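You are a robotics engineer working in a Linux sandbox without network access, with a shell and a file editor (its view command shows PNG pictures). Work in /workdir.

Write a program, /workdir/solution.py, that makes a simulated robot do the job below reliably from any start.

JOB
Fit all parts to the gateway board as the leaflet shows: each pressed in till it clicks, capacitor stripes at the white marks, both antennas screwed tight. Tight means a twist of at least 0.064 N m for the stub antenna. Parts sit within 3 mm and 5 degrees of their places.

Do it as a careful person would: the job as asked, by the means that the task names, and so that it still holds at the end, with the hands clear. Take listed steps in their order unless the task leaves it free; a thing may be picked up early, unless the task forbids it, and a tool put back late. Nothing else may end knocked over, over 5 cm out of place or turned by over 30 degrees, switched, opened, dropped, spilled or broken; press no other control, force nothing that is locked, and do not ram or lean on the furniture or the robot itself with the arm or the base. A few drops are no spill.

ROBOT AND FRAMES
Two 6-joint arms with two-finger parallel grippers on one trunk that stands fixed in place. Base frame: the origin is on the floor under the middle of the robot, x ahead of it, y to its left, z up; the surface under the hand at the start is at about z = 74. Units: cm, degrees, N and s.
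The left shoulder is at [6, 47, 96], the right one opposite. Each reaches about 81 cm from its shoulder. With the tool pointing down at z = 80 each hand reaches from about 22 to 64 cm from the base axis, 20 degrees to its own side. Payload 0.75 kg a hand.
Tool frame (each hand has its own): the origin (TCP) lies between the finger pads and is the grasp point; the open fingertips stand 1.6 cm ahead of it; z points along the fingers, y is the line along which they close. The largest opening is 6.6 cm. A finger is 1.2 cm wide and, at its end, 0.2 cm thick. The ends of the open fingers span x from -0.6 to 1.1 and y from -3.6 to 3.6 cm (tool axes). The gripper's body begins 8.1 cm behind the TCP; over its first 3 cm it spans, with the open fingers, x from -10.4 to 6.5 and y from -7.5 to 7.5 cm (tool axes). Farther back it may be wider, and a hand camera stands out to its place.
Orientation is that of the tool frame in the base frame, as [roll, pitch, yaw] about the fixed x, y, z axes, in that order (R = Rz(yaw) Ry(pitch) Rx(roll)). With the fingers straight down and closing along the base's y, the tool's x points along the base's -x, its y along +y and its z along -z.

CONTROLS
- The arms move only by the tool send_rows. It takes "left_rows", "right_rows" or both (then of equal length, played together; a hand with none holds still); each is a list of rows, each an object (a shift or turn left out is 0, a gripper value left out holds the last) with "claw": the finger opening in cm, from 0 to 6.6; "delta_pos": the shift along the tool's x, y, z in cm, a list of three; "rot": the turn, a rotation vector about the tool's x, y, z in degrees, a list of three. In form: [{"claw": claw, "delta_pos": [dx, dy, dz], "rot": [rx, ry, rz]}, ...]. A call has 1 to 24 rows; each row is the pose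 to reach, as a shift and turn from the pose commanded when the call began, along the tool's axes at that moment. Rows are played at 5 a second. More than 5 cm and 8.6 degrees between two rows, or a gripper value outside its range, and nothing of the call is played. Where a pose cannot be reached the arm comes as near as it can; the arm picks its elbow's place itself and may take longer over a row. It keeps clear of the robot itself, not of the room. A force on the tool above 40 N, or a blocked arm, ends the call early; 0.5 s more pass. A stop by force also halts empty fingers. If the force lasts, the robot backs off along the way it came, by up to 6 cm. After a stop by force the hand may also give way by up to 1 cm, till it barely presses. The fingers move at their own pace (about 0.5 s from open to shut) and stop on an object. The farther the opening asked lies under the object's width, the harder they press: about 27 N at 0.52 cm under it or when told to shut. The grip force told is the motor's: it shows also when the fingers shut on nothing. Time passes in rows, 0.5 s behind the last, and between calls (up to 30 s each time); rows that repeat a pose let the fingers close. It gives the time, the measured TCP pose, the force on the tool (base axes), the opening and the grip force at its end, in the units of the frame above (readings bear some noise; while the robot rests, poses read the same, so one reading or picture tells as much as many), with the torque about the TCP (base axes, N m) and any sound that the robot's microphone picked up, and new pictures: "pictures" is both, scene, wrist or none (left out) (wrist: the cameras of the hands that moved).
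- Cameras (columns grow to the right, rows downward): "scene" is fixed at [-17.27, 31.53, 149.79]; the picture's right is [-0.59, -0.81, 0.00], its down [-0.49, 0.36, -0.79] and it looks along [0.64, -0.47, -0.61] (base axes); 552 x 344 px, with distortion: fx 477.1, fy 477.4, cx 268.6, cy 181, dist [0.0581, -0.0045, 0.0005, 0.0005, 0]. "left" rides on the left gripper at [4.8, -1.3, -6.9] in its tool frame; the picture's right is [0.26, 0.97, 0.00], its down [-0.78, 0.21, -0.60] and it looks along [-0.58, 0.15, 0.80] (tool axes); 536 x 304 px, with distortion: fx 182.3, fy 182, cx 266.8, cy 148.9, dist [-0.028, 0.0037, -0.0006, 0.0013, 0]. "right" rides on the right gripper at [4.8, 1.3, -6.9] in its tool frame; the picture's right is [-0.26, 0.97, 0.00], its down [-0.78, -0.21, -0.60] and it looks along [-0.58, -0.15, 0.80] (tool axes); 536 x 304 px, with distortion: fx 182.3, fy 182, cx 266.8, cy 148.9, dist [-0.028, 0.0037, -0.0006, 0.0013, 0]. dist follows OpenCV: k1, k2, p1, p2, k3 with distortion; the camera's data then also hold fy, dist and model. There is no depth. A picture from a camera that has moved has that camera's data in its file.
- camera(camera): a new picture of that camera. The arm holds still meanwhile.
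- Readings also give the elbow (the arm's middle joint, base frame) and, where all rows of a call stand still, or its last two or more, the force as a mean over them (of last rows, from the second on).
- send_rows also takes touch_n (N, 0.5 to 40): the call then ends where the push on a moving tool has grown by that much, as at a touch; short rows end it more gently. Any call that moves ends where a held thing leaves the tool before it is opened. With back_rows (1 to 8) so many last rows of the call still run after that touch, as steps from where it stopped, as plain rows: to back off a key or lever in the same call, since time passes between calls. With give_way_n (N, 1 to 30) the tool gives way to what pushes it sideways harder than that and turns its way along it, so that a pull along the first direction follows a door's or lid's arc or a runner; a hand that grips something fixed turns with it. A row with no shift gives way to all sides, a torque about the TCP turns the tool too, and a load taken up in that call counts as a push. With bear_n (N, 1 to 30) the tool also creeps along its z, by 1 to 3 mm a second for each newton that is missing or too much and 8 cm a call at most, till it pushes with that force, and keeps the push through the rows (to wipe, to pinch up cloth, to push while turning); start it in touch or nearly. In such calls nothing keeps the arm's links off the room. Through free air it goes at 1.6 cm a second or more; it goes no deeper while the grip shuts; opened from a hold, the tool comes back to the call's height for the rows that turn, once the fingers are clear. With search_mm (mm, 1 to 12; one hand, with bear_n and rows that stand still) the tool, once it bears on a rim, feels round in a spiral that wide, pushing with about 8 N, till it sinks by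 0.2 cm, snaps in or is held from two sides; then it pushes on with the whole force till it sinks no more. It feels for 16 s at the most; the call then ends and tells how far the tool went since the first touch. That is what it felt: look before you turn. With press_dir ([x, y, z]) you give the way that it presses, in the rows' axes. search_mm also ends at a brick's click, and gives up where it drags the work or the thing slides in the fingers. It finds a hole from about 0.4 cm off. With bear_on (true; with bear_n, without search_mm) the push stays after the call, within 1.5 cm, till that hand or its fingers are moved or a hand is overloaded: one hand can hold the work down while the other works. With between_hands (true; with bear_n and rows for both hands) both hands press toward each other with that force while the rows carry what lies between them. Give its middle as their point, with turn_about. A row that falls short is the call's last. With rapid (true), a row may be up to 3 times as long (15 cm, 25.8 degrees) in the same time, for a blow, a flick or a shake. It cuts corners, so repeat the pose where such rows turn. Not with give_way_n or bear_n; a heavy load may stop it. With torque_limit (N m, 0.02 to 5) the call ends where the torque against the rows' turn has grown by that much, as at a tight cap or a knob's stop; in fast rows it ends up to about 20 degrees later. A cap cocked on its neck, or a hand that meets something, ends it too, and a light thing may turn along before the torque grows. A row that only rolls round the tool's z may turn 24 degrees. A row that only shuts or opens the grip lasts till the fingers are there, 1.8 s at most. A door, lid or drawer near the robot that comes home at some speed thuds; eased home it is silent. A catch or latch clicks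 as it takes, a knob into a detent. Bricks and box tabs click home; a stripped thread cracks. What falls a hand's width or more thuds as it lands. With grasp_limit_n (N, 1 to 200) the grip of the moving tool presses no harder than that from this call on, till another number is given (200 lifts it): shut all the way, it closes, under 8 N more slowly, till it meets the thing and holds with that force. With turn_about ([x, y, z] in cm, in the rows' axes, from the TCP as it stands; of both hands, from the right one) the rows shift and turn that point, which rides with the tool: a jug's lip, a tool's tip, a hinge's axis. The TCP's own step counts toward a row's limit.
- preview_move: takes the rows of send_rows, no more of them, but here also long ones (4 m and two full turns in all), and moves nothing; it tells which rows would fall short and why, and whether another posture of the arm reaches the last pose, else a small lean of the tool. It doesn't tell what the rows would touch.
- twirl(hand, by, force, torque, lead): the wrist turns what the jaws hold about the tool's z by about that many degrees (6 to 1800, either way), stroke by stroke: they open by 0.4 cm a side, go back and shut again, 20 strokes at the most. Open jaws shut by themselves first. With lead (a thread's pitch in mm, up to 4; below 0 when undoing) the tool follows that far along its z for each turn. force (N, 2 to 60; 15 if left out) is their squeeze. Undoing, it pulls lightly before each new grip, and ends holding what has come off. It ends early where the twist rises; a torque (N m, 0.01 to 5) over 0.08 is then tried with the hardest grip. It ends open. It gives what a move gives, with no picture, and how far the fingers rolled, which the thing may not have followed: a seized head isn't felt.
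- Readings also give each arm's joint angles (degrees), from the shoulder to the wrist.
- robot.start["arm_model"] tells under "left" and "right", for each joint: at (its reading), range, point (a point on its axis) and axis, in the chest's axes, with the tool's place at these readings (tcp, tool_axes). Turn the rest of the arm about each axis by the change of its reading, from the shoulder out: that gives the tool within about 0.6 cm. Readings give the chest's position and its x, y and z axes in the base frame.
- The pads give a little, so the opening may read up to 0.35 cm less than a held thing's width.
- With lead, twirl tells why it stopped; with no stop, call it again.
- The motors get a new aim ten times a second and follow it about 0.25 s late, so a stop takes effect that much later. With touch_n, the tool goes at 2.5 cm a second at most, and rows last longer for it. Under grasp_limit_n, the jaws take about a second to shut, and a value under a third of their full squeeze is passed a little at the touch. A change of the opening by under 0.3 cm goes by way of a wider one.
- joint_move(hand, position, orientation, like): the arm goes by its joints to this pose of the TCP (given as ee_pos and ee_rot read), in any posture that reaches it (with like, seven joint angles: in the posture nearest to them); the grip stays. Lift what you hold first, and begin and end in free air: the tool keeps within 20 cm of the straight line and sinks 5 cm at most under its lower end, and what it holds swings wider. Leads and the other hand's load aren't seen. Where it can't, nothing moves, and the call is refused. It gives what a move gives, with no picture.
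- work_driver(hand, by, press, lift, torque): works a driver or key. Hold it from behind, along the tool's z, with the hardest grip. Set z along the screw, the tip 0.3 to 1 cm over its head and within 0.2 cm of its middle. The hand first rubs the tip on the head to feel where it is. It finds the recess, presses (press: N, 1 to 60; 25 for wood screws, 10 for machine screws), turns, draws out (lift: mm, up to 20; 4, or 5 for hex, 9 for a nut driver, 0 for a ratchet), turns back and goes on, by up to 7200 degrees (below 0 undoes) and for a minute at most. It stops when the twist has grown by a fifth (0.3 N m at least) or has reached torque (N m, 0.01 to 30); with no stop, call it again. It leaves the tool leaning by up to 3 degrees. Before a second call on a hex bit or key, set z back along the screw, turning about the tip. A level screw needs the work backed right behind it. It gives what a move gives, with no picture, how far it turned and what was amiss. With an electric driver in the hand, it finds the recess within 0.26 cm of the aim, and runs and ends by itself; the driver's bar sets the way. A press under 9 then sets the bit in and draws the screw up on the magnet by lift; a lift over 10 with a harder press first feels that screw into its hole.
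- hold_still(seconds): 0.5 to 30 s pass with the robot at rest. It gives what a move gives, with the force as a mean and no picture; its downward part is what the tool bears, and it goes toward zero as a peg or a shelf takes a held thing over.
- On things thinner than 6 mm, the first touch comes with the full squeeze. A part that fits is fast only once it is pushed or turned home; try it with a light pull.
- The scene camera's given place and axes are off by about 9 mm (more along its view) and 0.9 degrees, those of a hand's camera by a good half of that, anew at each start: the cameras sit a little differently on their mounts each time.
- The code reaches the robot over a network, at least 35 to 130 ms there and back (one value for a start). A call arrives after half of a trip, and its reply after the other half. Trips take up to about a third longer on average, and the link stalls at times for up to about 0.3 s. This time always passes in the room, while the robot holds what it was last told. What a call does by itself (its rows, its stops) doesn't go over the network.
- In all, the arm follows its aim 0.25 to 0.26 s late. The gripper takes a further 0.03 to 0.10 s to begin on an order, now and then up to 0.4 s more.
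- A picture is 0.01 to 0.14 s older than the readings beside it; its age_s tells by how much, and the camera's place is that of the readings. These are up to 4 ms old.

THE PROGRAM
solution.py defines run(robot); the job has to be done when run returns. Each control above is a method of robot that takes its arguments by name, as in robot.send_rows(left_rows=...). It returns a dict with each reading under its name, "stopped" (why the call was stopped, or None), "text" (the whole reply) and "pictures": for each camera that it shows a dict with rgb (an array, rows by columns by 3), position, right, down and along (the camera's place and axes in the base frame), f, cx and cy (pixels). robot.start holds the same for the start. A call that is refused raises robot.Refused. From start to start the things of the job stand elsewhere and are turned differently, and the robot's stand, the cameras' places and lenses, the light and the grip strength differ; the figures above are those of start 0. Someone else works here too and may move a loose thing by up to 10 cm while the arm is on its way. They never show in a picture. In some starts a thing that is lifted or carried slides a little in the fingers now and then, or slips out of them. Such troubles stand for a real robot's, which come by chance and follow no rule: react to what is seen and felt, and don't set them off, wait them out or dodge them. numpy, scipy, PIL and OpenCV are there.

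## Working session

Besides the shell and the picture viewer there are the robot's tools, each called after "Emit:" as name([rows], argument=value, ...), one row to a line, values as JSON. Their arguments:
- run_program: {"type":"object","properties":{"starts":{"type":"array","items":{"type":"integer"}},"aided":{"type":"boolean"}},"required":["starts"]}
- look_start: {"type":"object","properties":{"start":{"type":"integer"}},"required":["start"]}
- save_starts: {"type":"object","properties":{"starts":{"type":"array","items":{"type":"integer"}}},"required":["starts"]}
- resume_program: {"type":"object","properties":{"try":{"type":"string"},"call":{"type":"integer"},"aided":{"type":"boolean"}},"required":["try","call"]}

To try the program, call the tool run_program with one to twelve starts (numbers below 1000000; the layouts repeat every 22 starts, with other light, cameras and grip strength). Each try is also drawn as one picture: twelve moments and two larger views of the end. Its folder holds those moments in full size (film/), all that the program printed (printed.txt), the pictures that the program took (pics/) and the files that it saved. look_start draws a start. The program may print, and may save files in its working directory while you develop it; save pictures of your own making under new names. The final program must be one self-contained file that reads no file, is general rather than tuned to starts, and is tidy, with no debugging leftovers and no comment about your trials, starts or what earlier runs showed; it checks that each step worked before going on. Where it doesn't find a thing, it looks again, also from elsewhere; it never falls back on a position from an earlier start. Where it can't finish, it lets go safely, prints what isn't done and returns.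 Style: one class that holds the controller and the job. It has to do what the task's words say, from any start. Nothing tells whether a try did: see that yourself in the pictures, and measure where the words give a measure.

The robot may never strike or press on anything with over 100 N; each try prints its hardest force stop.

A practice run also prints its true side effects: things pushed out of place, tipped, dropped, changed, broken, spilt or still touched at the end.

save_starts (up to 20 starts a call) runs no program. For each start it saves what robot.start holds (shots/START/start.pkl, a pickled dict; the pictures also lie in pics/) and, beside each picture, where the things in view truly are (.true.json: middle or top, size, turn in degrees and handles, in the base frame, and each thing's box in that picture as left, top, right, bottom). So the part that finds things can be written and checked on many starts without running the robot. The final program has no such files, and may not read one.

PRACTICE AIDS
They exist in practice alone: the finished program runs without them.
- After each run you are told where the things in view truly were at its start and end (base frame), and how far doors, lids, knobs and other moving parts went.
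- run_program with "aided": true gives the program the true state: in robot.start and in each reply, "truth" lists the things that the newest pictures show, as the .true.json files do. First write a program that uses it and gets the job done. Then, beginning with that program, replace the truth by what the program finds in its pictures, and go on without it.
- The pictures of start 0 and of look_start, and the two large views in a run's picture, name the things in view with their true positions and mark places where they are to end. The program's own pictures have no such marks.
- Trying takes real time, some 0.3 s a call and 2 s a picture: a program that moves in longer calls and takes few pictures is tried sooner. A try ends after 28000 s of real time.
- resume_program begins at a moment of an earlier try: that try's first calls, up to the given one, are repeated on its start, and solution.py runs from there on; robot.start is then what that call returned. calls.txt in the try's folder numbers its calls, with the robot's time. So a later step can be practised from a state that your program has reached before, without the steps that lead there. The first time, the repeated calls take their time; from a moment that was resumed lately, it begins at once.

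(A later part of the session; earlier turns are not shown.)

```bash
cd /workdir; ls; wc -l src/*; cat build.sh; cat dev/x7.py; cat dev/dbg.py
```

```text
__pycache__
build.sh
dev
mont.py
pics
runs
shots
solution.py
src
src_v1
src_v2
start0
up.py
v
   183 src/a_geo.py
   283 src/b_model.py
   171 src/b_parts.py
   203 src/c_see.py
   398 src/d_fit.py
    99 src/e_plan.py
   290 src/m_motion.py
   174 src/n_calibrate.py
   114 src/o_find.py
   135 src/p_plan.py
   237 src/q_handle.py
    66 src/r_screw.py
   138 src/s_job.py
     4 src/z_run.py
  2495 total
#!/bin/bash
# build.sh [dev scripts...]: with scripts, a development build; without, the final program
cd /workdir
if [ $# -gt 0 ]; then cat src/[a-y]_*.py dev/dbg.py "$@" > solution.py; else cat src/[a-z]_*.py > solution.py; fi
python -m py_compile solution.py && wc -l solution.py
TIME_LIMIT=2700
def run(robot):
    s=GatewayAssembler(Spy(robot))
    try: s.work()
    except Exception: log(traceback.format_exc()); print('CRASH')
    dump(s)
# ---- development harness
import pickle,time,sys,traceback,io,os
np.set_printoptions(precision=2,suppress=True,linewidth=200)
LOGF=open('log.txt','w'); VIEWS=[]; CALLS=[]; T0=time.time(); BASE=[0]; LIMIT=[2400]
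def log(*a): print(*a,file=LOGF,flush=True)
def extra(text): return ' | '.join(l for l in text.split('\n') if not l.startswith(('left_','right_','chest','clock','left joints','right joints','truth')))[:300]
class Spy:
    def __init__(s,r): s._r=r; s.start=r.start; s.Refused=r.Refused; s.truth=r.start.get('truth')
    def __getattr__(s,name):
        f=getattr(s._r,name)
        def g(**k):
            r=f(**k)
            if r.get('truth'): s.truth=r['truth']
            CALLS.append((name,k,{a:b for a,b in r.items() if a not in('pictures','truth')}))
            return r
        return g
class Pk(pickle.Pickler):
    def persistent_id(s,o): return o.name if isinstance(o,Record) and any(o is k for k in MODELS) else None
class Up(pickle.Unpickler):
    def persistent_load(s,n): return [k for k in MODELS if k.name==n][0]
def dumps(o): b=io.BytesIO(); Pk(b).dump(o); return b.getvalue()
def state(s):
    d={k:v for k,v in vars(s).items() if k not in('robot','reply') and not callable(v)}
    d['arms']={h:Record(**{**vars(a),'masks':{}}) for h,a in s.arms.items()}; return d
def ncall(): return len(CALLS)+BASE[0]
def checkpoint(s,note=''):
    os.makedirs('st',exist_ok=True); open(f'st/{ncall()}.pkl','wb').write(dumps(state(s))); log('CHECKPOINT',ncall(),note,'cpu',round(time.process_time()))
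def restore(s,path):
    vars(s).update(Up(open(path,'rb')).load()); BASE[0]=int(os.path.basename(path)[:-4]); s.take(s.robot.start)
def rel(s,T): return inverse(s.station)@T
def hook(A):
    take=A.take; vo=A.view_of
    def t(s,r):
        take(s,r)
        if CALLS:
            n,k,_=CALLS[-1]; h=k.get('hand') or ('left' if 'left_rows' in k else 'right'); a=s.arms[h]; T=s.tool(h)
            if a.held: T=T@a.held.in_hand
            if s.station is not None: T=inverse(s.station)@T
            o={x:y for x,y in k.items() if x not in('hand','left_rows','right_rows','position','orientation','like','pictures')}
            fr=sys._getframe(1); who=[]
            while fr and len(who)<4:
                if fr.f_code.co_name not in('send','t','w','follow','moved','refit','adv'): who.append(fr.f_code.co_name)
                fr=fr.f_back
            log(f"  #{ncall()} t{r['clock']} {who[0]}/{who[1] if len(who)>1 else ''} {h[0]}{'*' if a.held else ''}",T[:3,3],'rv' if a.held else 'z',turn_vector(T[:3,:3]).round(1) if a.held else T[:3,2],'F',a.force.round(0),'w',a.width,r[h+'_finger_force'],o or '',extra(r['text']))
        return r
    def v(s,h):
        w=vo(s,h); a=s.arms[h]; VIEWS.append(dict(n=ncall(),hand=h,rgb=cv2.imencode('.png',w.rgb.astype(np.uint8))[1].tobytes(),tool=w.tool,camera=w.camera,lens=w.lens,q=w.q,width=w.width,truth=s.reply.get('truth'),tag='/'.join(f.name for f in traceback.extract_stack()[-2:-9:-1] if f.name not in('send','follow','w','adv')),gains=w.gains,station=s.station,leaflet=s.leaflet,mount=a.mount,parts=dumps(s.parts)))
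        if len(VIEWS)%50==0: flush_views()
        return w
    A.take=t; A.view_of=v
    def wrap(name,show):
        f=getattr(A,name,None)
        if f is None: return
        def w(s,*a,**k):
            t0=time.process_time(); r=f(s,*a,**k); log(name.upper(),show(s,r,*a),'(%.1fs)'%(time.process_time()-t0)); return r
        setattr(A,name,w)
    pd=lambda s,p:f"{p.kind.name} {middle_of(p.kind,p.place).round(1)} up{p.place[2,:3]} m{p.match:.2f}{' ex' if p.examined else ''}{'' if p.flat else ' lean'}"
    wrap('perceive',lambda s,r,*a:'; '.join(pd(s,p) for p in r))
    wrap('plan',lambda s,c,p,*a:pd(s,p)+(' NONE' if c is None else f" -> {c.hand} {c.socket} more{c.more} slant {slant((p.place@c.hold)[:3,2]):.0f}>{slant((c.goal@c.hold)[:3,2]):.0f} w{c.width:.2f}+{c.opening-c.width:.1f} tip{apply(c.hold,FINGERTIP)} y{c.hold[:3,1]} camup {(p.place@c.hold)[2,0]:.1f}>{(c.goal@c.hold)[2,0]:.1f}"))
    wrap('sight_socket',lambda s,r,p,c,v:f"seat {rel(s,r)[:3,3]} fix {difference(r,s.goal_of(p,c))[:3]} part-seat {difference(s.place_of(p),r)}")
    rh=A.refit_held
    def refit(s,h,view,*a,**k):
        p=s.arms[h].held; b=p.in_hand; r=rh(s,h,view,*a,**k); L=pose(p.kind.height/2*EZ); log('REFIT %.2f'%r,difference(p.in_hand@L,b@L),getattr(p,'stripe','')); return r
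    A.refit_held=refit
    def note(s,t): log('TROUBLE',t)
    A.note=note
    ad=A.advance
    def adv(s,p,*a):
        checkpoint(s,pd(s,p)+' t%d'%s.reply['clock'])
        return ad(s,p,*a)
    A.advance=adv
    wrap('feel_in',lambda s,r,p,h,seat,d,sp:f"{p.kind.name} {r} off {difference(s.place_of(p),seat)} depth {d:.2f}")
    wrap('press_home',lambda s,r,p,h,seat:f"{p.kind.name} {r} off {difference(s.place_of(p),seat)}")
    wrap('plan_snatch',lambda s,c,p:pd(s,p)+(' NONE' if c is None else f" {c.hand} cost {c.cost:.1f} slant {slant((p.place@c.hold)[:3,2]):.0f} y{c.hold[:3,1]} w{c.width:.1f} o{c.opening:.1f}"))
    wrap('stroke',lambda s,r,*a:([round(100*t) for t in r[0]],r[1]))
    wrap('plan_strokes',lambda s,k,p:(checkpoint(s,'strokes'),p.socket,k.hand,round(slant(k.hold[:3,2])),np.ptp(k.angles),k.width)[1:])
    wrap('press_top',lambda s,r,p:(p.kind.name,p.fast,s.sounds))
    wrap('stands_in',lambda s,r,*a:r)
    wrap('search',lambda s,r,*a:a)
hook(GatewayAssembler)
def flush_views():
    i=(len(VIEWS)-1)//50; pickle.dump(VIEWS[i*50:],open(f'views{i:02d}.pkl','wb'))
    if len(VIEWS)%50==0:
        for d in VIEWS: d.clear()
def dump(s):
    if len(VIEWS)%50: flush_views()
    pickle.dump(CALLS,open('calls.pkl','wb')); checkpoint(s,'end')
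    log('real',time.time()-T0,'cpu',time.process_time(),'mem',__import__('resource').getrusage(0).ru_maxrss//1000); print('t',s.reply['clock'],'seated',len(s.seated()))
```

```bash
cd /workdir; cat src/a_geo.py src/b_model.py src/b_parts.py
```

```text
"""Fits all parts to the gateway board in the order of the leaflet. Units: cm, degrees, N, s."""
import contextlib
import itertools
import re
from types import SimpleNamespace as Record

import cv2
import numpy as np
from scipy.spatial import ConvexHull
from scipy.spatial.transform import Rotation

Trouble = RuntimeError

# ---------------------------------------------------------------- geometry

HANDS = ("left", "right")
EX, EY, EZ = np.eye(3)
DOWN = np.diag([-1.0, 1.0, -1.0])


CROSS = np.cross(np.eye(3), np.eye(3)[:, None]).reshape(3, 9)


def turn(vector):
    """Rotation matrices of rotation vectors in degrees."""
    v = np.radians(vector)
    angle = np.sqrt((v * v).sum(-1) + 1e-20)[..., None, None]
    k = (v @ CROSS).reshape(v.shape[:-1] + (3, 3)) / angle
    return np.eye(3) + np.sin(angle) * k + (1 - np.cos(angle)) * (k @ k)


def about(axis, degrees):
    return turn(np.asarray(degrees, float)[..., None] * axis)


def turn_vector(matrix):
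    return Rotation.from_matrix(matrix.reshape(-1, 3, 3)).as_rotvec(degrees=True).reshape(matrix.shape[:-1])


def angle_of(matrix):
    return np.degrees(np.arccos(np.clip((np.trace(matrix, axis1=-2, axis2=-1) - 1) / 2, -1, 1)))


def unit(v):
    return v / np.maximum(np.linalg.norm(v, axis=-1, keepdims=True), 1e-9)


def slant(directions):
    """By how many degrees directions lean from straight down."""
    return np.degrees(np.arccos(np.clip(-directions[..., 2], -1, 1)))


def pose(position=(0, 0, 0), rotation=np.eye(3)):
    """Homogeneous transforms; the leading axes of the arguments broadcast."""
    position, rotation = np.asarray(position, float), np.asarray(rotation, float)
    t = np.zeros(np.broadcast_shapes(position.shape[:-1], rotation.shape[:-2]) + (4, 4))
    t[..., :3, :3], t[..., :3, 3], t[..., 3, 3] = rotation, position, 1
    return t


def inverse(t):
    back = np.swapaxes(t[..., :3, :3], -1, -2)
    return pose(-(back @ t[..., :3, 3:])[..., 0], back)


def apply(t, points):
    return np.asarray(points, float) @ np.swapaxes(t[..., :3, :3], -1, -2) + (
        t[:3, 3] if t.ndim == 2 else t[..., None, :3, 3])


def nudged(t, step):
    """The pose shifted by step[:3] and turned about its own origin by step[3:], in the outer axes."""
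    step = np.asarray(step, float)
    return pose(t[..., :3, 3] + step[..., :3], turn(step[..., 3:]) @ t[..., :3, :3])


def shifted(t, shift):
    return pose(t[..., :3, 3] + shift, t[..., :3, :3])


def difference(a, b):
    """The step that nudges pose b onto pose a."""
    return np.concatenate([a[..., :3, 3] - b[..., :3, 3], turn_vector(a[..., :3, :3] @ b[..., :3, :3].swapaxes(-1, -2))], -1)


def along_lines(lines, spacing):
    """Points spread over line segments, and the segments' directions there."""
    points, directions = [], []
    for a, b in np.asarray(lines, float):
        n = max(1, round(np.linalg.norm(b - a) / spacing))
        points.append(a + np.outer((np.arange(n) + 0.5) / n, b - a))
        directions.append(np.tile(unit(b - a), (n, 1)))
    return np.concatenate(points), np.concatenate(directions)


def best_of(score, spread, rounds, count, rng):
    """Cross-entropy search about zero for the parameters with the highest score."""
    mean, cov = np.zeros(len(spread)), np.diag(np.square(spread))
    best, top = mean, -np.inf
    for _ in range(rounds):
        trial = mean + rng.standard_normal((count, len(spread))) @ np.linalg.cholesky(cov).T
        trial[0] = best
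        value = score(trial)
        elite = trial[np.argsort(-value)[:max(8, count // 10)]]
        best, top = elite[0], value.max()
        cov = 0.3 * cov + 0.7 * (elite - mean).T @ (elite - mean) / len(elite)
        mean = elite.mean(0)
    return best, top


def least_errors(errors, x, rounds=6):
    """Gauss-Newton fit; errors takes a stack of parameter sets, and large errors count less in later rounds."""
    for i in range(rounds):
        values = errors(x + 1e-4 * np.eye(len(x) + 1, len(x), -1))
        slopes = (values[1:] - values[0]) / 1e-4
        weighted = slopes / np.sqrt(1 + (i > 1) * (values[0] / 2) ** 2)
        x = x - np.linalg.solve(weighted @ slopes.T, weighted @ values[0])
    return x, values[0]


# ---------------------------------------------------------------- cameras

def project(lens, points):
    """Pixels of points given in the camera's frame."""
    fx, fy, cx, cy, k1, k2, p1, p2, k3 = lens
    depth = np.maximum(points[..., 2], 0.3)
    x, y = np.clip(points[..., 0] / depth, -3, 3), np.clip(points[..., 1] / depth, -3, 3)
    r2 = x * x + y * y
    gain = 1 + r2 * (k1 + r2 * (k2 + r2 * k3))
    return np.stack([fx * (x * gain + 2 * p1 * x * y + p2 * (r2 + 2 * x * x)) + cx,
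                     fy * (y * gain + p1 * (r2 + 2 * y * y) + 2 * p2 * x * y) + cy], -1)


def sight_lines(lens, pixels):
    """Directions in the camera's frame that these pixels look along."""
    matrix = np.array([[lens[0], 0, lens[2]], [0, lens[1], lens[3]], [0, 0, 1]])
    flat = cv2.undistortPoints(np.asarray(pixels, float).reshape(-1, 1, 2), matrix, np.array(lens[4:]))
    return np.c_[flat[:, 0], np.ones(len(flat))]


def lens_of(picture):
    return (picture["f"], picture.get("fy", picture["f"]), picture["cx"], picture["cy"],
            *picture.get("dist", (0.0,) * 5))


def sample(image, pixels):
    """The image's values at fractional pixels."""
    flat = np.asarray(pixels, np.float32).reshape(-1, 2)
    grid = np.resize(flat, (len(flat) // 1024 + 1, 1024, 2))
    values = cv2.remap(image, grid, None, cv2.INTER_LINEAR, borderMode=cv2.BORDER_REPLICATE)
    return values.reshape(-1, *image.shape[2:])[:len(flat)].reshape(pixels.shape[:-1] + image.shape[2:])


def in_picture(image, pixels, margin=3):
    return ((pixels > margin) & (pixels < np.array(image.shape[1::-1]) - 1 - margin)).all(-1)


def line_normals(lens, points, directions):
    """Pixels of points on lines (camera frame) and the lines' normals in the picture."""
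    pixels = project(lens, points)
    ahead = unit(project(lens, points + 0.01 * directions) - pixels)
    return pixels, np.stack([ahead[..., 1], -ahead[..., 0]], -1)


def peak(response, offsets):
    """Where each row of the response is highest, to a fraction of a step, and how high."""
    i = np.clip(response.argmax(1), 1, len(offsets) - 2)
    a, b, c = (response[np.arange(len(i)), i + k] for k in (-1, 0, 1))
    inside = (b >= a) & (b >= c)
    fraction = np.clip(0.5 * (a - c) / np.minimum(a - 2 * b + c, -1e-6), -0.5, 0.5)
    return offsets[i] + fraction * (offsets[1] - offsets[0]), np.where(inside, b, 0)


def across(image, pixels, normals, offsets):
    return sample(image, pixels[:, None] + offsets[:, None] * normals[:, None])


def find_steps(image, pixels, normals, reach):
    """Offsets along the normals of the strongest rise of a one-channel image, and its size."""
    offsets = np.arange(-reach, reach + 0.01, 0.5)
    rise = across(image, pixels, normals, offsets + 1.0) - across(image, pixels, normals, offsets - 1.0)
    return peak(rise, offsets)

# ---------------------------------------------------------------- convex solids

def solid(vertices, material=None):
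    """A convex body: its corners, face planes and edges with the two faces that meet there."""
    vertices = np.asarray(vertices, float)
    hull = ConvexHull(vertices)
    same = np.abs(hull.equations[:, None] - hull.equations).max(2) < 1e-6
    first, face = np.unique(same.argmax(1), return_inverse=True)
    edges = [(*np.delete(corners, k), face[i], face[j])
             for i, corners in enumerate(hull.simplices)
             for k, j in enumerate(hull.neighbors[i]) if face[i] < face[j]]
    edges = np.array(edges)
    return Record(vertices=vertices[hull.vertices], planes=hull.equations[first], lines=vertices[edges[:, :2]],
                  sides=edges[:, 2:], triangles=vertices[hull.simplices], material=material)


def block(x, y, z, material=None):
    """A box; a single number stands for a length centred on zero."""
    x, y, z = ((-s / 2, s / 2) if np.isscalar(s) else s for s in (x, y, z))
    return solid([(a, b, c) for a in x for b in y for c in z], material)


def rod(diameter, z, material=None, at=(0, 0), sides=20):
    """An upright cylinder, or a cone if two diameters are given."""
    a = np.arange(sides) * 2 * np.pi / sides
    return solid([(at[0] + d / 2 * np.cos(t), at[1] + d / 2 * np.sin(t), h)
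                  for d, h in zip(np.broadcast_to(diameter, 2), z) for t in a], material)


def entry(body, origin, rays):
    """After how many ray lengths each ray enters the body; infinite where it misses."""
    slope = rays @ body.planes[:, :3].T
    height = body.planes[:, :3] @ origin + body.planes[:, 3]
    reach = -height / np.where(np.abs(slope) < 1e-9, 1e-9, slope)
    inward = slope < -1e-9
    enter = np.where(inward, reach, 0).max(-1)
    return np.where(enter < np.where(inward, np.inf, reach).min(-1), enter, np.inf)


def nearest_entry(bodies, origin, rays):
    """As entry, for the first of several bodies, each given with its pose."""
    nearest = np.full(rays.shape[:-1], np.inf)
    for body, place in bodies:
        back = inverse(place)
        nearest = np.minimum(nearest, entry(body, apply(back, origin), rays @ back[:3, :3].T))
    return nearest


def outline(body, eye):
    """Which of the body's edges form its outline as seen from this point."""
    facing = body.planes[:, :3] @ eye + body.planes[:, 3] > 0
    return facing[body.sides[:, 0]] != facing[body.sides[:, 1]]


# ---------------------------------------------------------------- the robot

UPPER_ARM, FOREARM, HAND_LENGTH = 30.587, 30.0, 19.975
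SHOULDER = {"left": np.array([6.0, 47.0, 96.0]), "right": np.array([6.0, -47.0, 96.0])}
TOOL_AXES = np.array([[0, 0, 1.0], [0, 1, 0], [-1, 0, 0]])
JOINT_LOW = np.array([-170, -165, 14, -168, -98, -168])
JOINT_HIGH = np.array([170, -8, 155, 168, 120, 168])
JOINT_ZERO = np.array([0, 78.78, 11.2, 0, 0, 0])
JOINT_SIGN = {"left": np.array([-1, 1, 1, -1, 1, -1]), "right": np.ones(6)}
MIRROR = np.diag([1.0, -1.0, 1.0])
CAMERA_AXES = turn([-25.68, -33.365, 100.8])
MOUNT = {"right": pose([4.8, 1.27, -6.95], CAMERA_AXES),
         "left": pose([4.8, -1.27, -6.95], MIRROR @ CAMERA_AXES @ np.diag([-1.0, 1, 1]))}
JOINT_STIFFNESS = np.array([200, 230, 200, 100, 110, 30])  # N m per radian
JOINT_LEVERS = np.array([1, 1, 1, 0.3, 0.4, 0.2])  # roughly, cm at the tool per degree
OPEN = 6.6
PARKED = np.array([0.0, -100.0, 115.0, 0.0, 75.0, 0.0])
TUCKING = np.array([0, 1, 1, 0, 0, 0])
TABLE_HEIGHT = 74.0
# How uncertain an arm is at the start: joint offsets, shift and turn of its base and of its camera.
CALIBRATION_SPREAD = (0.1, 0.4, 0.4, 3.0, 2.0, 3.0, 0.5, 0.5, 0.3, 0.35, 0.35, 0.8) + (0.55,) * 3 + (0.45,) * 3
# How far each joint trails its command: constant, by the weight it bears, by its direction of travel, by both.
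LAG_PRIOR = np.array([[0, 0, -0.23, 0], [-0.2, 1.5, -0.07, -0.7], [0.1, 0.4, -0.47, 0.2], [0, 0.55, -0.1, 0],
                      [0.05, 0.2, -0.03, 0], [0, 0, -0.22, 0]])

# The finger on the tool's +y side, with y counted from its gripping face.
FINGER_EDGES = np.array([[[0.85, 0.236, 1.48], [1.499, 1.634, -1.76]],
                         [[-2.411, 0.632, -4.75], [-0.253, 0.033, 1.17]],
                         [[0.055, 0.0, 1.52], [0.686, 0.01, 1.55]]])
FINGER_SHAPE = (
    [(-0.1, 0, 1.55), (0.8, 0, 1.58), (0.84, 0.2, 1.58), (-0.1, 0.2, 1.55)]
    + [(x, y, -3.5) for x in (-1.96, 1.85) for y in (0.5, 2.39)],
    [(x, y, z) for x, z in ((1.85, -3.5), (2.7, -4.7), (2.95, -5.5), (2.7, -6.3), (1.8, -8.1), (-2.2, -8.1),
                            (-2.96, -6.3), (-1.96, -3.5)) for y in (0.15 - z / 10, 2.6)])
FINGERS = [(solid(np.array(shape) * [1, side, 1]), side) for side in (1, -1) for shape in FINGER_SHAPE]
BRACKET = solid([(x, y, z) for x, z in ((-2, -11.5), (-6.3, -11.5), (-10.4, -9.6), (-11.3, -12), (-2, -14))
                 for y in (-2.3, 2.3)])
RAIL = block(4.4, 15.0, (-11.5, -8.1))
PLINTH = block((-20, 18.5), 160, (0, 85))
# Where in the tool's frame the hand camera has a free sight, between the open fingers.
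SIGHT = {"right": unit(np.array([-0.42, -0.11, 1])), "left": unit(np.array([-0.42, 0.11, 1]))}
# Tool orientations to choose from: a lean in any direction, and any spin about the tool's own axis.
ATTITUDES = np.array([about(EZ, heading) @ about(EY, lean) @ about(EZ, spin - heading) @ DOWN
                      for lean in (0, 12, 24, 36, 48) for heading in range(0, 360 if lean else 1, 30)
                      for spin in range(0, 360, 30)])


def skin(body, spacing):
    """Points spread over a body's surface, its corners among them."""
    points = [body.vertices, along_lines(body.lines, spacing / 2)[0]]
    for a, b, c in body.triangles:
        n = int(2 * max(np.linalg.norm(b - a), np.linalg.norm(c - a)) / spacing) + 1
        s, t = np.mgrid[0:n + 1, 0:n + 1].reshape(2, -1) / n
        points.append((a + np.outer(s, b - a) + np.outer(t, c - a))[s + t <= 1])
    points = np.concatenate(points)
    first = np.unique(np.floor(points / spacing), axis=0, return_index=True)[1]
    return points[np.union1d(first, np.arange(len(body.vertices)))]


def finger_skin():
    fine = skin(FINGERS[0][0], 0.35)
    coarse = np.r_[skin(FINGERS[0][0], 0.8), skin(FINGERS[1][0], 1.3)]
    return np.r_[fine[fine[:, 2] > 0], coarse[coarse[:, 2] <= 0]]


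FINGER_SKIN = finger_skin()
BODY_SKIN = np.r_[skin(BRACKET, 1.8), skin(RAIL, 1.8)]
CAMERA_SKIN = skin(block(1.8, 1.8, (-1.9, 0)), 1.0)


def hand_skin(mount, width):
    """Points on the hand in the tool's frame, and the room that each should keep beyond the fingertips' own."""
    finger = FINGER_SKIN + width / 2 * EY
    points = np.r_[finger, finger @ MIRROR, BODY_SKIN, apply(mount, CAMERA_SKIN)]
    return points, np.clip(0.07 * (0.5 - points[:, 2]), 0, 0.6)


def placed(body, place):
    """A body at a pose, as an obstacle: its face planes and its bounding box."""
    normals, corners = body.planes[:, :3] @ place[:3, :3].T, apply(place, body.vertices)
    return Record(normals=normals.astype(np.float32), low=corners.min(0), high=corners.max(0),
                  heights=(body.planes[:, 3] - normals @ place[:3, 3]).astype(np.float32), body=body, place=place)


def clearance(tools, points, margins, obstacles, limit=2.0):
    """For each tool pose, the least distance (up to the limit) of the points from the table and the obstacles."""
    tools = tools.astype(np.float32)
    spots = tools[:, :3, :3] @ points.T.astype(np.float32) + tools[:, :3, 3:]
    room = np.minimum((spots[:, 2] - TABLE_HEIGHT - margins).min(1), limit)
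    reach = limit + margins.max()
    low, high = spots.min(2) - reach, spots.max(2) + reach
    for obstacle in obstacles:
        close = np.nonzero((low < obstacle.high).all(1) & (high > obstacle.low).all(1))[0]
        if len(close):
            mine = spots[close]
            near = ((mine > (obstacle.low - reach).astype(np.float32)[:, None])
                    & (mine < (obstacle.high + reach).astype(np.float32)[:, None])).all(1)
< truncated lines 335-402 >
...t, y to the left.

TABLE_LEVEL, TRAY_LEVEL = -2.6, -2.12
BOARD = block(17.0, 28.0, (-0.16, 0))
CARRIER = [block(18.4, 29.4, (TABLE_LEVEL, -0.02)), block(19.0, 32.0, (TABLE_LEVEL, -2.0))]
TRAYS = [block((-7.62, 10.62), y, (TABLE_LEVEL, TRAY_LEVEL)) for y in ((18.1, 44.9), (-44.9, -18.1))]
# The trays' pockets: middle, extent in x and y, height.
POCKETS = [block((x - a / 2, x + a / 2), (y - b / 2, y + b / 2), (TRAY_LEVEL, TRAY_LEVEL + h)) for x, y, a, b, h in (
    (7.5, -21.3, 2.4, 1.0, 0.75), (7.5, -28.1, 2.2, 1.1, 0.65), (1.5, -21.3, 1.6, 3.0, 1.0),
    (1.5, -34.9, 1.75, 4.5, 1.0), (1.5, -41.7, 1.1, 3.75, 0.85), (-4.5, -21.3, 2.2, 1.1, 0.65),
    (-4.5, -41.7, 2.5, 1.9, 0.85), (7.5, 28.1, 1.75, 3.8, 1.0), (1.5, 28.1, 1.1, 3.75, 0.85),
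    (1.5, 21.3, 2.5, 1.9, 0.85), (-4.5, 28.1, 2.4, 1.0, 0.75), (-4.5, 41.7, 2.5, 1.9, 0.85))]
WALLS = [block((46, 60), 200, (TABLE_LEVEL, 90)), block(200, (-80, -64), (TABLE_LEVEL, 90))]
# The leaflet's easel, in a frame at the middle of its foot.
LEAFLET = solid([(x, y, z) for x, z in ((0, 0), (15.4, 25.2), (22, 0)) for y in (-21.05, 21.05)])
LEAFLET_MARGIN = solid([(x, y, z) for x, z in ((-0.3, 0), (15, 25.2), (23, 0)) for y in (-22.5, 22.5)])
# Printed frames round the sockets: x from, x to, y from, y to.
PRINTED_FRAMES = (
    (5.256, 6.631, 11.203, 12.593), (4.226, 7.243, 4.048, 7.869), (4.317, 7.133, -0.625, 2.212),
    (4.411, 7.040, -7.672, -2.636), (5.229, 6.607, -12.594, -11.190), (-1.719, 1.739, 10.570, 13.063),
    (-1.720, 1.738, 7.194, 9.685), (-1.374, 1.377, 1.494, 6.052), (-1.376, 1.374, -3.870, 0.686),
    (-1.086, 1.075, -8.625, -4.854), (-1.085, 1.072, -13.191, -9.401), (-6.796, -4.625, 10.096, 12.946),
    (-6.801, -4.624, 5.646, 9.262), (-6.795, -4.625, 0.511, 4.864), (-6.696, -4.338, -2.183, -0.990),
    (-6.698, -4.349, -4.736, -3.568), (-6.851, -4.198, -7.935, -5.941), (-6.850, -4.201, -10.496, -8.518),
    (-6.853, -4.197, -13.079, -11.090))
# Sockets: middle, extent in x and y, height.
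SOCKETS = {
    "SH1": ((5.75, 5.97), (2.45, 3.2), 0.6), "SH2": ((5.75, 0.79), (2.27, 2.27), 0.6),
    "SH3": ((5.75, -5.16), (2.06, 4.41), 0.6), "U1": ((0, 3.8), (0.6, 4.0), 1.0), "U2": ((0, -1.6), (0.6, 4.0), 1.0),
    "F1": ((-5.57, -1.6), (2.15, 0.8), 0.85), "F2": ((-5.57, -4.2), (2.15, 0.8), 0.85),
    "J1": ((-5.79, 11.6), (1.32, 2.57), 1.0), "J2": ((-5.79, 7.5), (1.32, 3.34), 1.0),
    "J3": ((-5.79, 2.7), (1.32, 4.1), 1.0), "K1": ((-5.57, -7.0), (2.35, 1.55), 1.0),
    "K2": ((-5.57, -9.6), (2.35, 1.55), 1.0), "K3": ((-5.57, -12.2), (2.35, 1.55), 1.0),
    "C1": ((0, 11.9), (1.4, 0.4), 0.05), "C2": ((0, 8.5), (1.4, 0.4), 0.05),
    "M1": ((0, -6.8), (0.85, 3.5), 0.9), "M2": ((0, -11.37), (0.85, 3.5), 0.9),
    "ANT1": ((5.93, 11.9), (1.0, 1.0), 1.2), "ANT2": ((5.93, -11.9), (1.0, 1.0), 1.2)}
FIXTURES = [block((x - a / 2, x + a / 2), (y - b / 2, y + b / 2), (0, h)) for (x, y), (a, b), h in SOCKETS.values()]
# The plugs' headers have a wall at the back, of this height.
HEADER_WALL = 1.6
FIXTURES += [block((x + 0.5, x + a / 2), (y - b / 2 + 0.1, y + b / 2 - 0.1), (0, HEADER_WALL))
             for (x, y), (a, b), _ in map(SOCKETS.get, ("J1", "J2", "J3"))]
HEADERS = block((-6.5, -5.1), (0.6, 12.9), (0, HEADER_WALL))


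def frame_lines(x0, x1, y0, y1):
    corners = np.array([(x0, y0, 0), (x1, y0, 0), (x1, y1, 0), (x0, y1, 0)])
    return np.stack([corners, np.roll(corners, -1, 0)], 1)


PRINT_POINTS = along_lines(np.concatenate([frame_lines(*f) for f in PRINTED_FRAMES]), 0.4)
RIM_POINTS = along_lines(frame_lines(-8.5, 8.5, -14, 14), 0.6)


def grid(xs, ys, z):
    return np.array([(x, y, z) for x in xs for y in ys], float)


def tray_rims(eye):
    """Points on the trays' top edges that stand out against the mat from this point, and their directions."""
    lines = []
    for tray in TRAYS:
        (x0, y0, _), (x1, y1, _) = tray.vertices.min(0), tray.vertices.max(0)
        side_seen = np.array([eye[1] < y0, eye[0] > x1, eye[1] > y1, eye[0] < x0])
        lines.append(frame_lines(x0, x1, y0, y1)[~side_seen] + TRAY_LEVEL * EZ)
    return along_lines(np.concatenate(lines), 1.0)


# ---------------------------------------------------------------- the parts
# Each part's frame has the station's axes when the part is seated, and its origin at the part's lowest end.

# Clouds of each material's colours in (warmth, tint, lightness): the middle, and the spread's triangular root.
COLOURS = (
    ("mat", (-22, -1, 53), (3.6, 0.4, 2.3, -8.1, -0.3, 16.2)),
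    ("mat", (-23, -1, 89), (2.9, 0.0, 1.5, 2.2, -1.6, 15.7)),
    ("mat", (-18, -2, 126), (3.9, 0.0, 1.2, 9.4, -1.4, 10.1)),
    ("tray", (21, 17, 45), (6.9, 2.9, 2.7, -1.7, 5.5, 23.1)),
    ("tray", (19, 16, 92), (3.6, 0.8, 1.8, -8.5, -6.1, 15.0)),
    ("tray", (11, 10, 134), (4.2, 2.4, 1.9, -8.8, -4.7, 9.5)),
    ("orange", (57, 6, 54), (15.1, -2.4, 3.8, 2.9, -4.1, 20.6)),
    ("orange", (58, -8, 108), (20.2, -4.0, 5.6, -15.5, -8.3, 8.8)),
    ("red", (65, 41, 53), (15.1, 6.4, 2.9, 4.5, -12.9, 21.6)),
    ("blue", (-60, -4, 82), (10.7, 1.0, 4.5, 14.8, -23.7, 13.5)),
    ("navy", (-41, 12, 58), (10.7, 0.5, 3.9, 1.3, -6.4, 28.9)),
    ("green", (-10, -34, 39), (7.2, -0.7, 8.4, -2.5, -15.4, 24.5)),
    ("green", (-3, -32, 108), (4.2, 2.9, 10.7, 5.2, 13.6, 13.0)),
    ("white", (2, 1, 111), (3.0, 0.1, 1.4, -1.7, 0.5, 14.0)),
    ("white", (2, 0, 142), (2.7, 0.3, 1.2, -1.1, -1.8, 12.2)),
    ("black", (-2, 3, -1), (6.1, 1.5, 2.2, -0.3, 5.6, 27.8)),
    ("gold", (32, -11, 73), (11.6, -2.3, 2.9, -3.8, -10.6, 38.8)),
    ("purple", (-12, 38, 58), (8.0, 0.0, 11.0, 0.0, 0.0, 30.0)))
MAT_COLOUR = np.array([0.85, 1.0, 1.12])
PLAIN = list(dict.fromkeys(name for name, _, _ in COLOURS))
# How much a colour speaks for a material, where that is not the usual: for its own colour and against all others.
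LIKENESS = {
    "white": dict(navy=-1), "black": dict(green=-0.6), "green": dict(black=-0.2, gold=0.3), "purple": dict(navy=0.3),
    "navy": dict(blue=0.3, black=0, purple=0.3, white=-0.5), "blue": dict(navy=0.3, white=0), "red": dict(white=0, orange=0),
    "orange": dict(gold=0.3, red=0.3, white=-0.2), "gold": dict(white=0.2, black=0.1, green=0.3, orange=0, mat=-0.4, tray=-0.4),
    "pale": dict(white=1, mat=-0.3, tray=-0.3, navy=-1), "mirror": dict(white=0.2, mat=0, tray=0, navy=-0.7),
    "disc": dict(white=0.8, mat=0.2, tray=0.2, gold=0.5, black=0.2, navy=-1), "fin": dict(black=1, mat=-0.4, tray=-0.4),
    "shade": dict(black=0.4, gold=0.3, orange=0.1, mat=-0.1, tray=-0.1), "print": dict(white=1, black=0.5),
    "hole": dict(green=0.8, gold=1.2, black=1.5), "screw": dict(green=0.8, white=1.5, gold=1, black=1, mat=0.5, tray=0.5),
    "pin": dict(white=1, mat=0, tray=0, navy=0, black=0, green=0)}
MATERIALS = list(dict.fromkeys(PLAIN + list(LIKENESS)))
EVIDENCE = np.array([[LIKENESS.get(material, {}).get(seen, 1 if seen == material else -1 if k < 2 else -0.4)
                      for material in MATERIALS] + [0] for k, seen in enumerate(PLAIN)], np.float32)
# Details that show as small dark (-1) or bright (1) spots, and how much that counts.
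SPOTS = {"print": (-1, 1.0), "hole": (-1, 0.7), "screw": (1, 0.7), "pin": (1, 3.0)}


def even_directions(count):
    height, around = 1 - (2 * np.arange(count) + 1) / count, np.arange(count) * np.pi * (3 - np.sqrt(5))
    return np.c_[np.sqrt(1 - height ** 2)[:, None] * np.c_[np.cos(around), np.sin(around)], height]


DIRECTIONS = even_directions(150)


def first_piece(pieces, origin, rays):
    """The number of the piece that each ray meets first (-1 for none), and after how many ray lengths."""
    depths = np.array([entry(piece, origin, rays) for piece in pieces])
    return np.where(np.isfinite(depths.min(0)), depths.argmin(0), -1), depths.min(0)


def surface_samples(pieces, count):
    """Points over the pieces, with the area that each stands for and the directions it is seen from."""
    rng = np.random.default_rng(0)
    sides = [np.cross(*(piece.triangles[:, i] - piece.triangles[:, 0] for i in (1, 2))) / 2 for piece in pieces]
    areas = [np.linalg.norm(side, axis=1) for side in sides]
    shares = np.array([area.sum() ** 0.75 for area in areas])
    points, normals, materials = [], [], []
    for piece, area, n in zip(pieces, areas, np.ceil(count * shares / shares.sum()).astype(int)):
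        corners = piece.triangles[np.searchsorted(np.cumsum(area), (np.arange(n) + 0.5) / n * area.sum())]
        s, t = np.sqrt((np.arange(n) * 0.7549 + rng.random()) % 1), (np.arange(n) * 0.5698 + rng.random()) % 1
        spots = (np.c_[1 - s, s * (1 - t), s * t][..., None] * corners).sum(1)
        face = (spots @ piece.planes[:, :3].T + piece.planes[:, 3]).argmax(1)
        points.append(spots)
        normals.append(piece.planes[face, :3] * area.sum() / max(n, 1))
        materials += [MATERIALS.index(piece.material)] * n
    points, normals = np.concatenate(points), np.concatenate(normals)
    seen = np.array([first_piece(pieces, 100 * d, points - 100 * d)[1] > 0.9999 for d in DIRECTIONS])
    facing = DIRECTIONS @ unit(normals).T > 0
    kept = (seen & facing).any(0)
    palette, layers = np.unique(np.array(materials)[kept], return_inverse=True)
    return Record(points=points[kept], normals=normals[kept], palette=palette, layers=layers, seen=(seen | ~facing)[:, kept])


def edge_samples(pieces):
    """Points along the pieces' edges, with their directions, the normals of the two faces and the piece's number."""
    rows = []
    for number, piece in enumerate(pieces):
        if np.sort(np.ptp(piece.vertices, axis=0))[1] > 0.2:
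            for line, sides in zip(piece.lines, piece.sides):
                if np.linalg.norm(line[1] - line[0]) > 0.14:
                    rows += [(*found, piece.planes[sides, :3], number) for found in zip(*along_lines([line], 0.25))]
    return Record(**dict(zip(("points", "directions", "normals", "pieces"), map(np.array, zip(*rows)))))


def resting(corners, middle, up):
    """The pose in which a body lies on a level floor with this direction up and its middle over the origin."""
    up = unit(np.array(up, float))
    axis = unit(np.cross(up, EZ)) if abs(up[2]) < 1 else EX
    return pose(-((corners - middle) @ up).min() * EZ, about(axis, slant(-up))) @ pose(-middle)


def model(name, sockets, colour, pieces, bulk, symmetry, ups, seat, cylinder=False):
    """A kind of part: its visible pieces, the plain bodies that enclose it and how often it repeats in a turn."""
    corners = np.concatenate([piece.vertices for piece in pieces])
    return Record(name=name, sockets=sockets, colour=colour, pieces=pieces, bulk=bulk, hull=solid(corners),
                  rests=np.array([resting(corners, bulk[0].vertices.mean(0), up) for up in ups]),
                  height=corners[:, 2].max(), area=np.sort(np.ptp(bulk[0].vertices, axis=0))[::2].prod(),
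                  symmetry=about(EZ, np.arange(0, 360, 360 // symmetry)),
                  materials=np.array([MATERIALS.index(piece.material) for piece in pieces] + [-1]),
                  samples=surface_samples(pieces, 260), edges=edge_samples(pieces), seat=np.array(seat),
                  cylinder=cylinder, grasps=None)


def shield_can(name, socket, x, y):
    pieces = [block(x - 0.02, y - 0.02, (0, 1.19), "mirror"), block(x - 0.02, y - 0.02, (1.19, 1.2), "white")]
    return model(name, [socket], "white", pieces, [block(x, y, (0, 1.2))], 4 if x == y else 2, [EZ, -EZ], (0, 0, 0))


def heat_sink():
    fins = [block(2.58, y, (0.22, 2.0), "black") for y in ((-1.22, -1.12), (1.12, 1.22))] + [block(2.5, 2.24, (0.22, 1.96), "fin")]
    return model("heat sink", ["U1", "U2"], "black", [block(2.58, 4.37, (0, 0.22), "black")] + fins,
                 [block(2.6, 2.46, (0, 2.0)), block(2.6, 4.4, (0, 0.25))], 2, [EZ, EX, -EZ], (0, 0, 0.07))


def fuse(colour, socket):
    pieces = [block(1.78, 0.38, (0.65, 1.72), colour), block(1.88, 0.48, (1.72, 1.88), colour)]
    pieces += [block(x, 0.06, (0, 0.65), "pale") for x in ((-0.72, -0.2), (0.2, 0.72))]
    return model(colour + " fuse", [socket], colour, pieces, [block(1.85, 0.5, (0.65, 1.9)), block(1.44, 0.08, (0, 0.65))], 2, [(0, 1, 0.055)], (0, 0, 0.2))


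def terminal_plug(ways, socket):
    bulk = [block((-0.66, 0.69), 0.762 * ways - 0.03, (0.9, 2.49), "green"), block((-0.25, 0.65), 0.762 * ways - 0.2, (0, 0.9), "green")]
    pieces = list(bulk)
    for y in 0.762 * (np.arange(ways) - (ways - 1) / 2):
        pieces += [block((-0.67, -0.66), (y - 0.22, y + 0.22), (1.28, 1.8), "hole"),
                   rod(0.45, (2.49, 2.5), "screw", (0.1, y), 8)]
    return model("%d-way plug" % ways, [socket], "green", pieces, bulk, 1, [EZ, EX, -EX, EY, -EY, -EZ], (-0.28, 0, 0.08))


def relay():
    pieces = [block(2.3, 1.5, (1.08, 3.35), "orange"), block(2.24, 1.44, (0.82, 1.08), "shade")]
    pieces += [block(x, (y - 0.03, y + 0.03), (0, 0.8), "shade") for x in ((-0.85, -0.3), (0.3, 0.85)) for y in (-0.4, 0.4)]
    return model("relay", ["K1", "K2", "K3"], "orange", pieces, [block(2.4, 1.6, (0.8, 3.4)), block(1.7, 0.88, (0, 0.8))], 2, [EZ, EX, EY, -EZ], (-0.05, 0, 0.18))


def capacitor():
    body = solid(np.r_[rod(2.14, (0.65, 3.52)).vertices, rod(2.04, (0.6, 3.57)).vertices], "navy")
    arc = np.radians(np.linspace(-24, 24, 4))
    stripe = solid([(-r * np.cos(a), r * np.sin(a), z) for a in arc for r in (0.86, 1.09) for z in (0.62, 3.575)], "pale")
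    pieces = [body, stripe, rod(1.6, (3.57, 3.58), "disc")] + [rod(0.17, (0, 0.6), "pin", (x, 0), 5) for x in (-0.5, 0.5)]
    return model("capacitor", ["C1", "C2"], "navy", pieces, [rod(2.18, (0.6, 3.6)), block(1.15, 0.15, (0, 0.6))], 1,
                 [*about(EZ, np.arange(0, 360, 30)) @ EX, -EZ], (0, 0, -0.55), True)


def radio_card(colour, socket, key):
    pieces = [block(1.1, 3.37, (0.7, 3.49), "white"), block(0.95, 3.1, (3.49, 3.5), colour)]
    pieces += [block(0.16, y, (0, 0.7), "gold") for y in ((-1.4, key - 0.25), (key + 0.25, 1.4))]
    pieces += [block((-0.56, -0.55), 1.9, (1.35, 2.0), "print"), block((-0.56, -0.55), 2.3, (2.35, 2.8), "print")]
    return model(colour + " radio card", [socket], "white", pieces, [block(1.16, 3.4, (0.7, 3.5)), block(0.16, 2.8, (0, 0.7))], 1, [-EX, EX, EY, -EY, -EZ], (0, 0, 0.2))


def antenna():
    pieces = [rod((1.15, 1.0), (1.0, 5.7), "black", sides=12), rod(1.4, (0, 1.0), "black", sides=12)]
    bulk = [rod(1.13, (1.3, 3.3), sides=12), pieces[1], rod(1.13, (1.0, 5.8), sides=12)]
    return model("antenna", ["ANT1", "ANT2"], "black", pieces, bulk, 12, [EZ, (1, 0, 0.05)], (0, 0, 0.5), True)


# The leaflet's steps, in order.
STEPS = ([shield_can("medium can", "SH1", 2.9, 3.7), shield_can("small can", "SH2", 2.7, 2.7),
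          shield_can("long can", "SH3", 2.5, 4.9)], [heat_sink()], [fuse("red", "F1"), fuse("blue", "F2")],
         [terminal_plug(3, "J1"), terminal_plug(4, "J2"), terminal_plug(5, "J3")], [relay()], [capacitor()],
         [radio_card("orange", "M1", 0.5), radio_card("purple", "M2", -0.5)], [antenna()])
MODELS = [kind for step in STEPS for kind in step]
```

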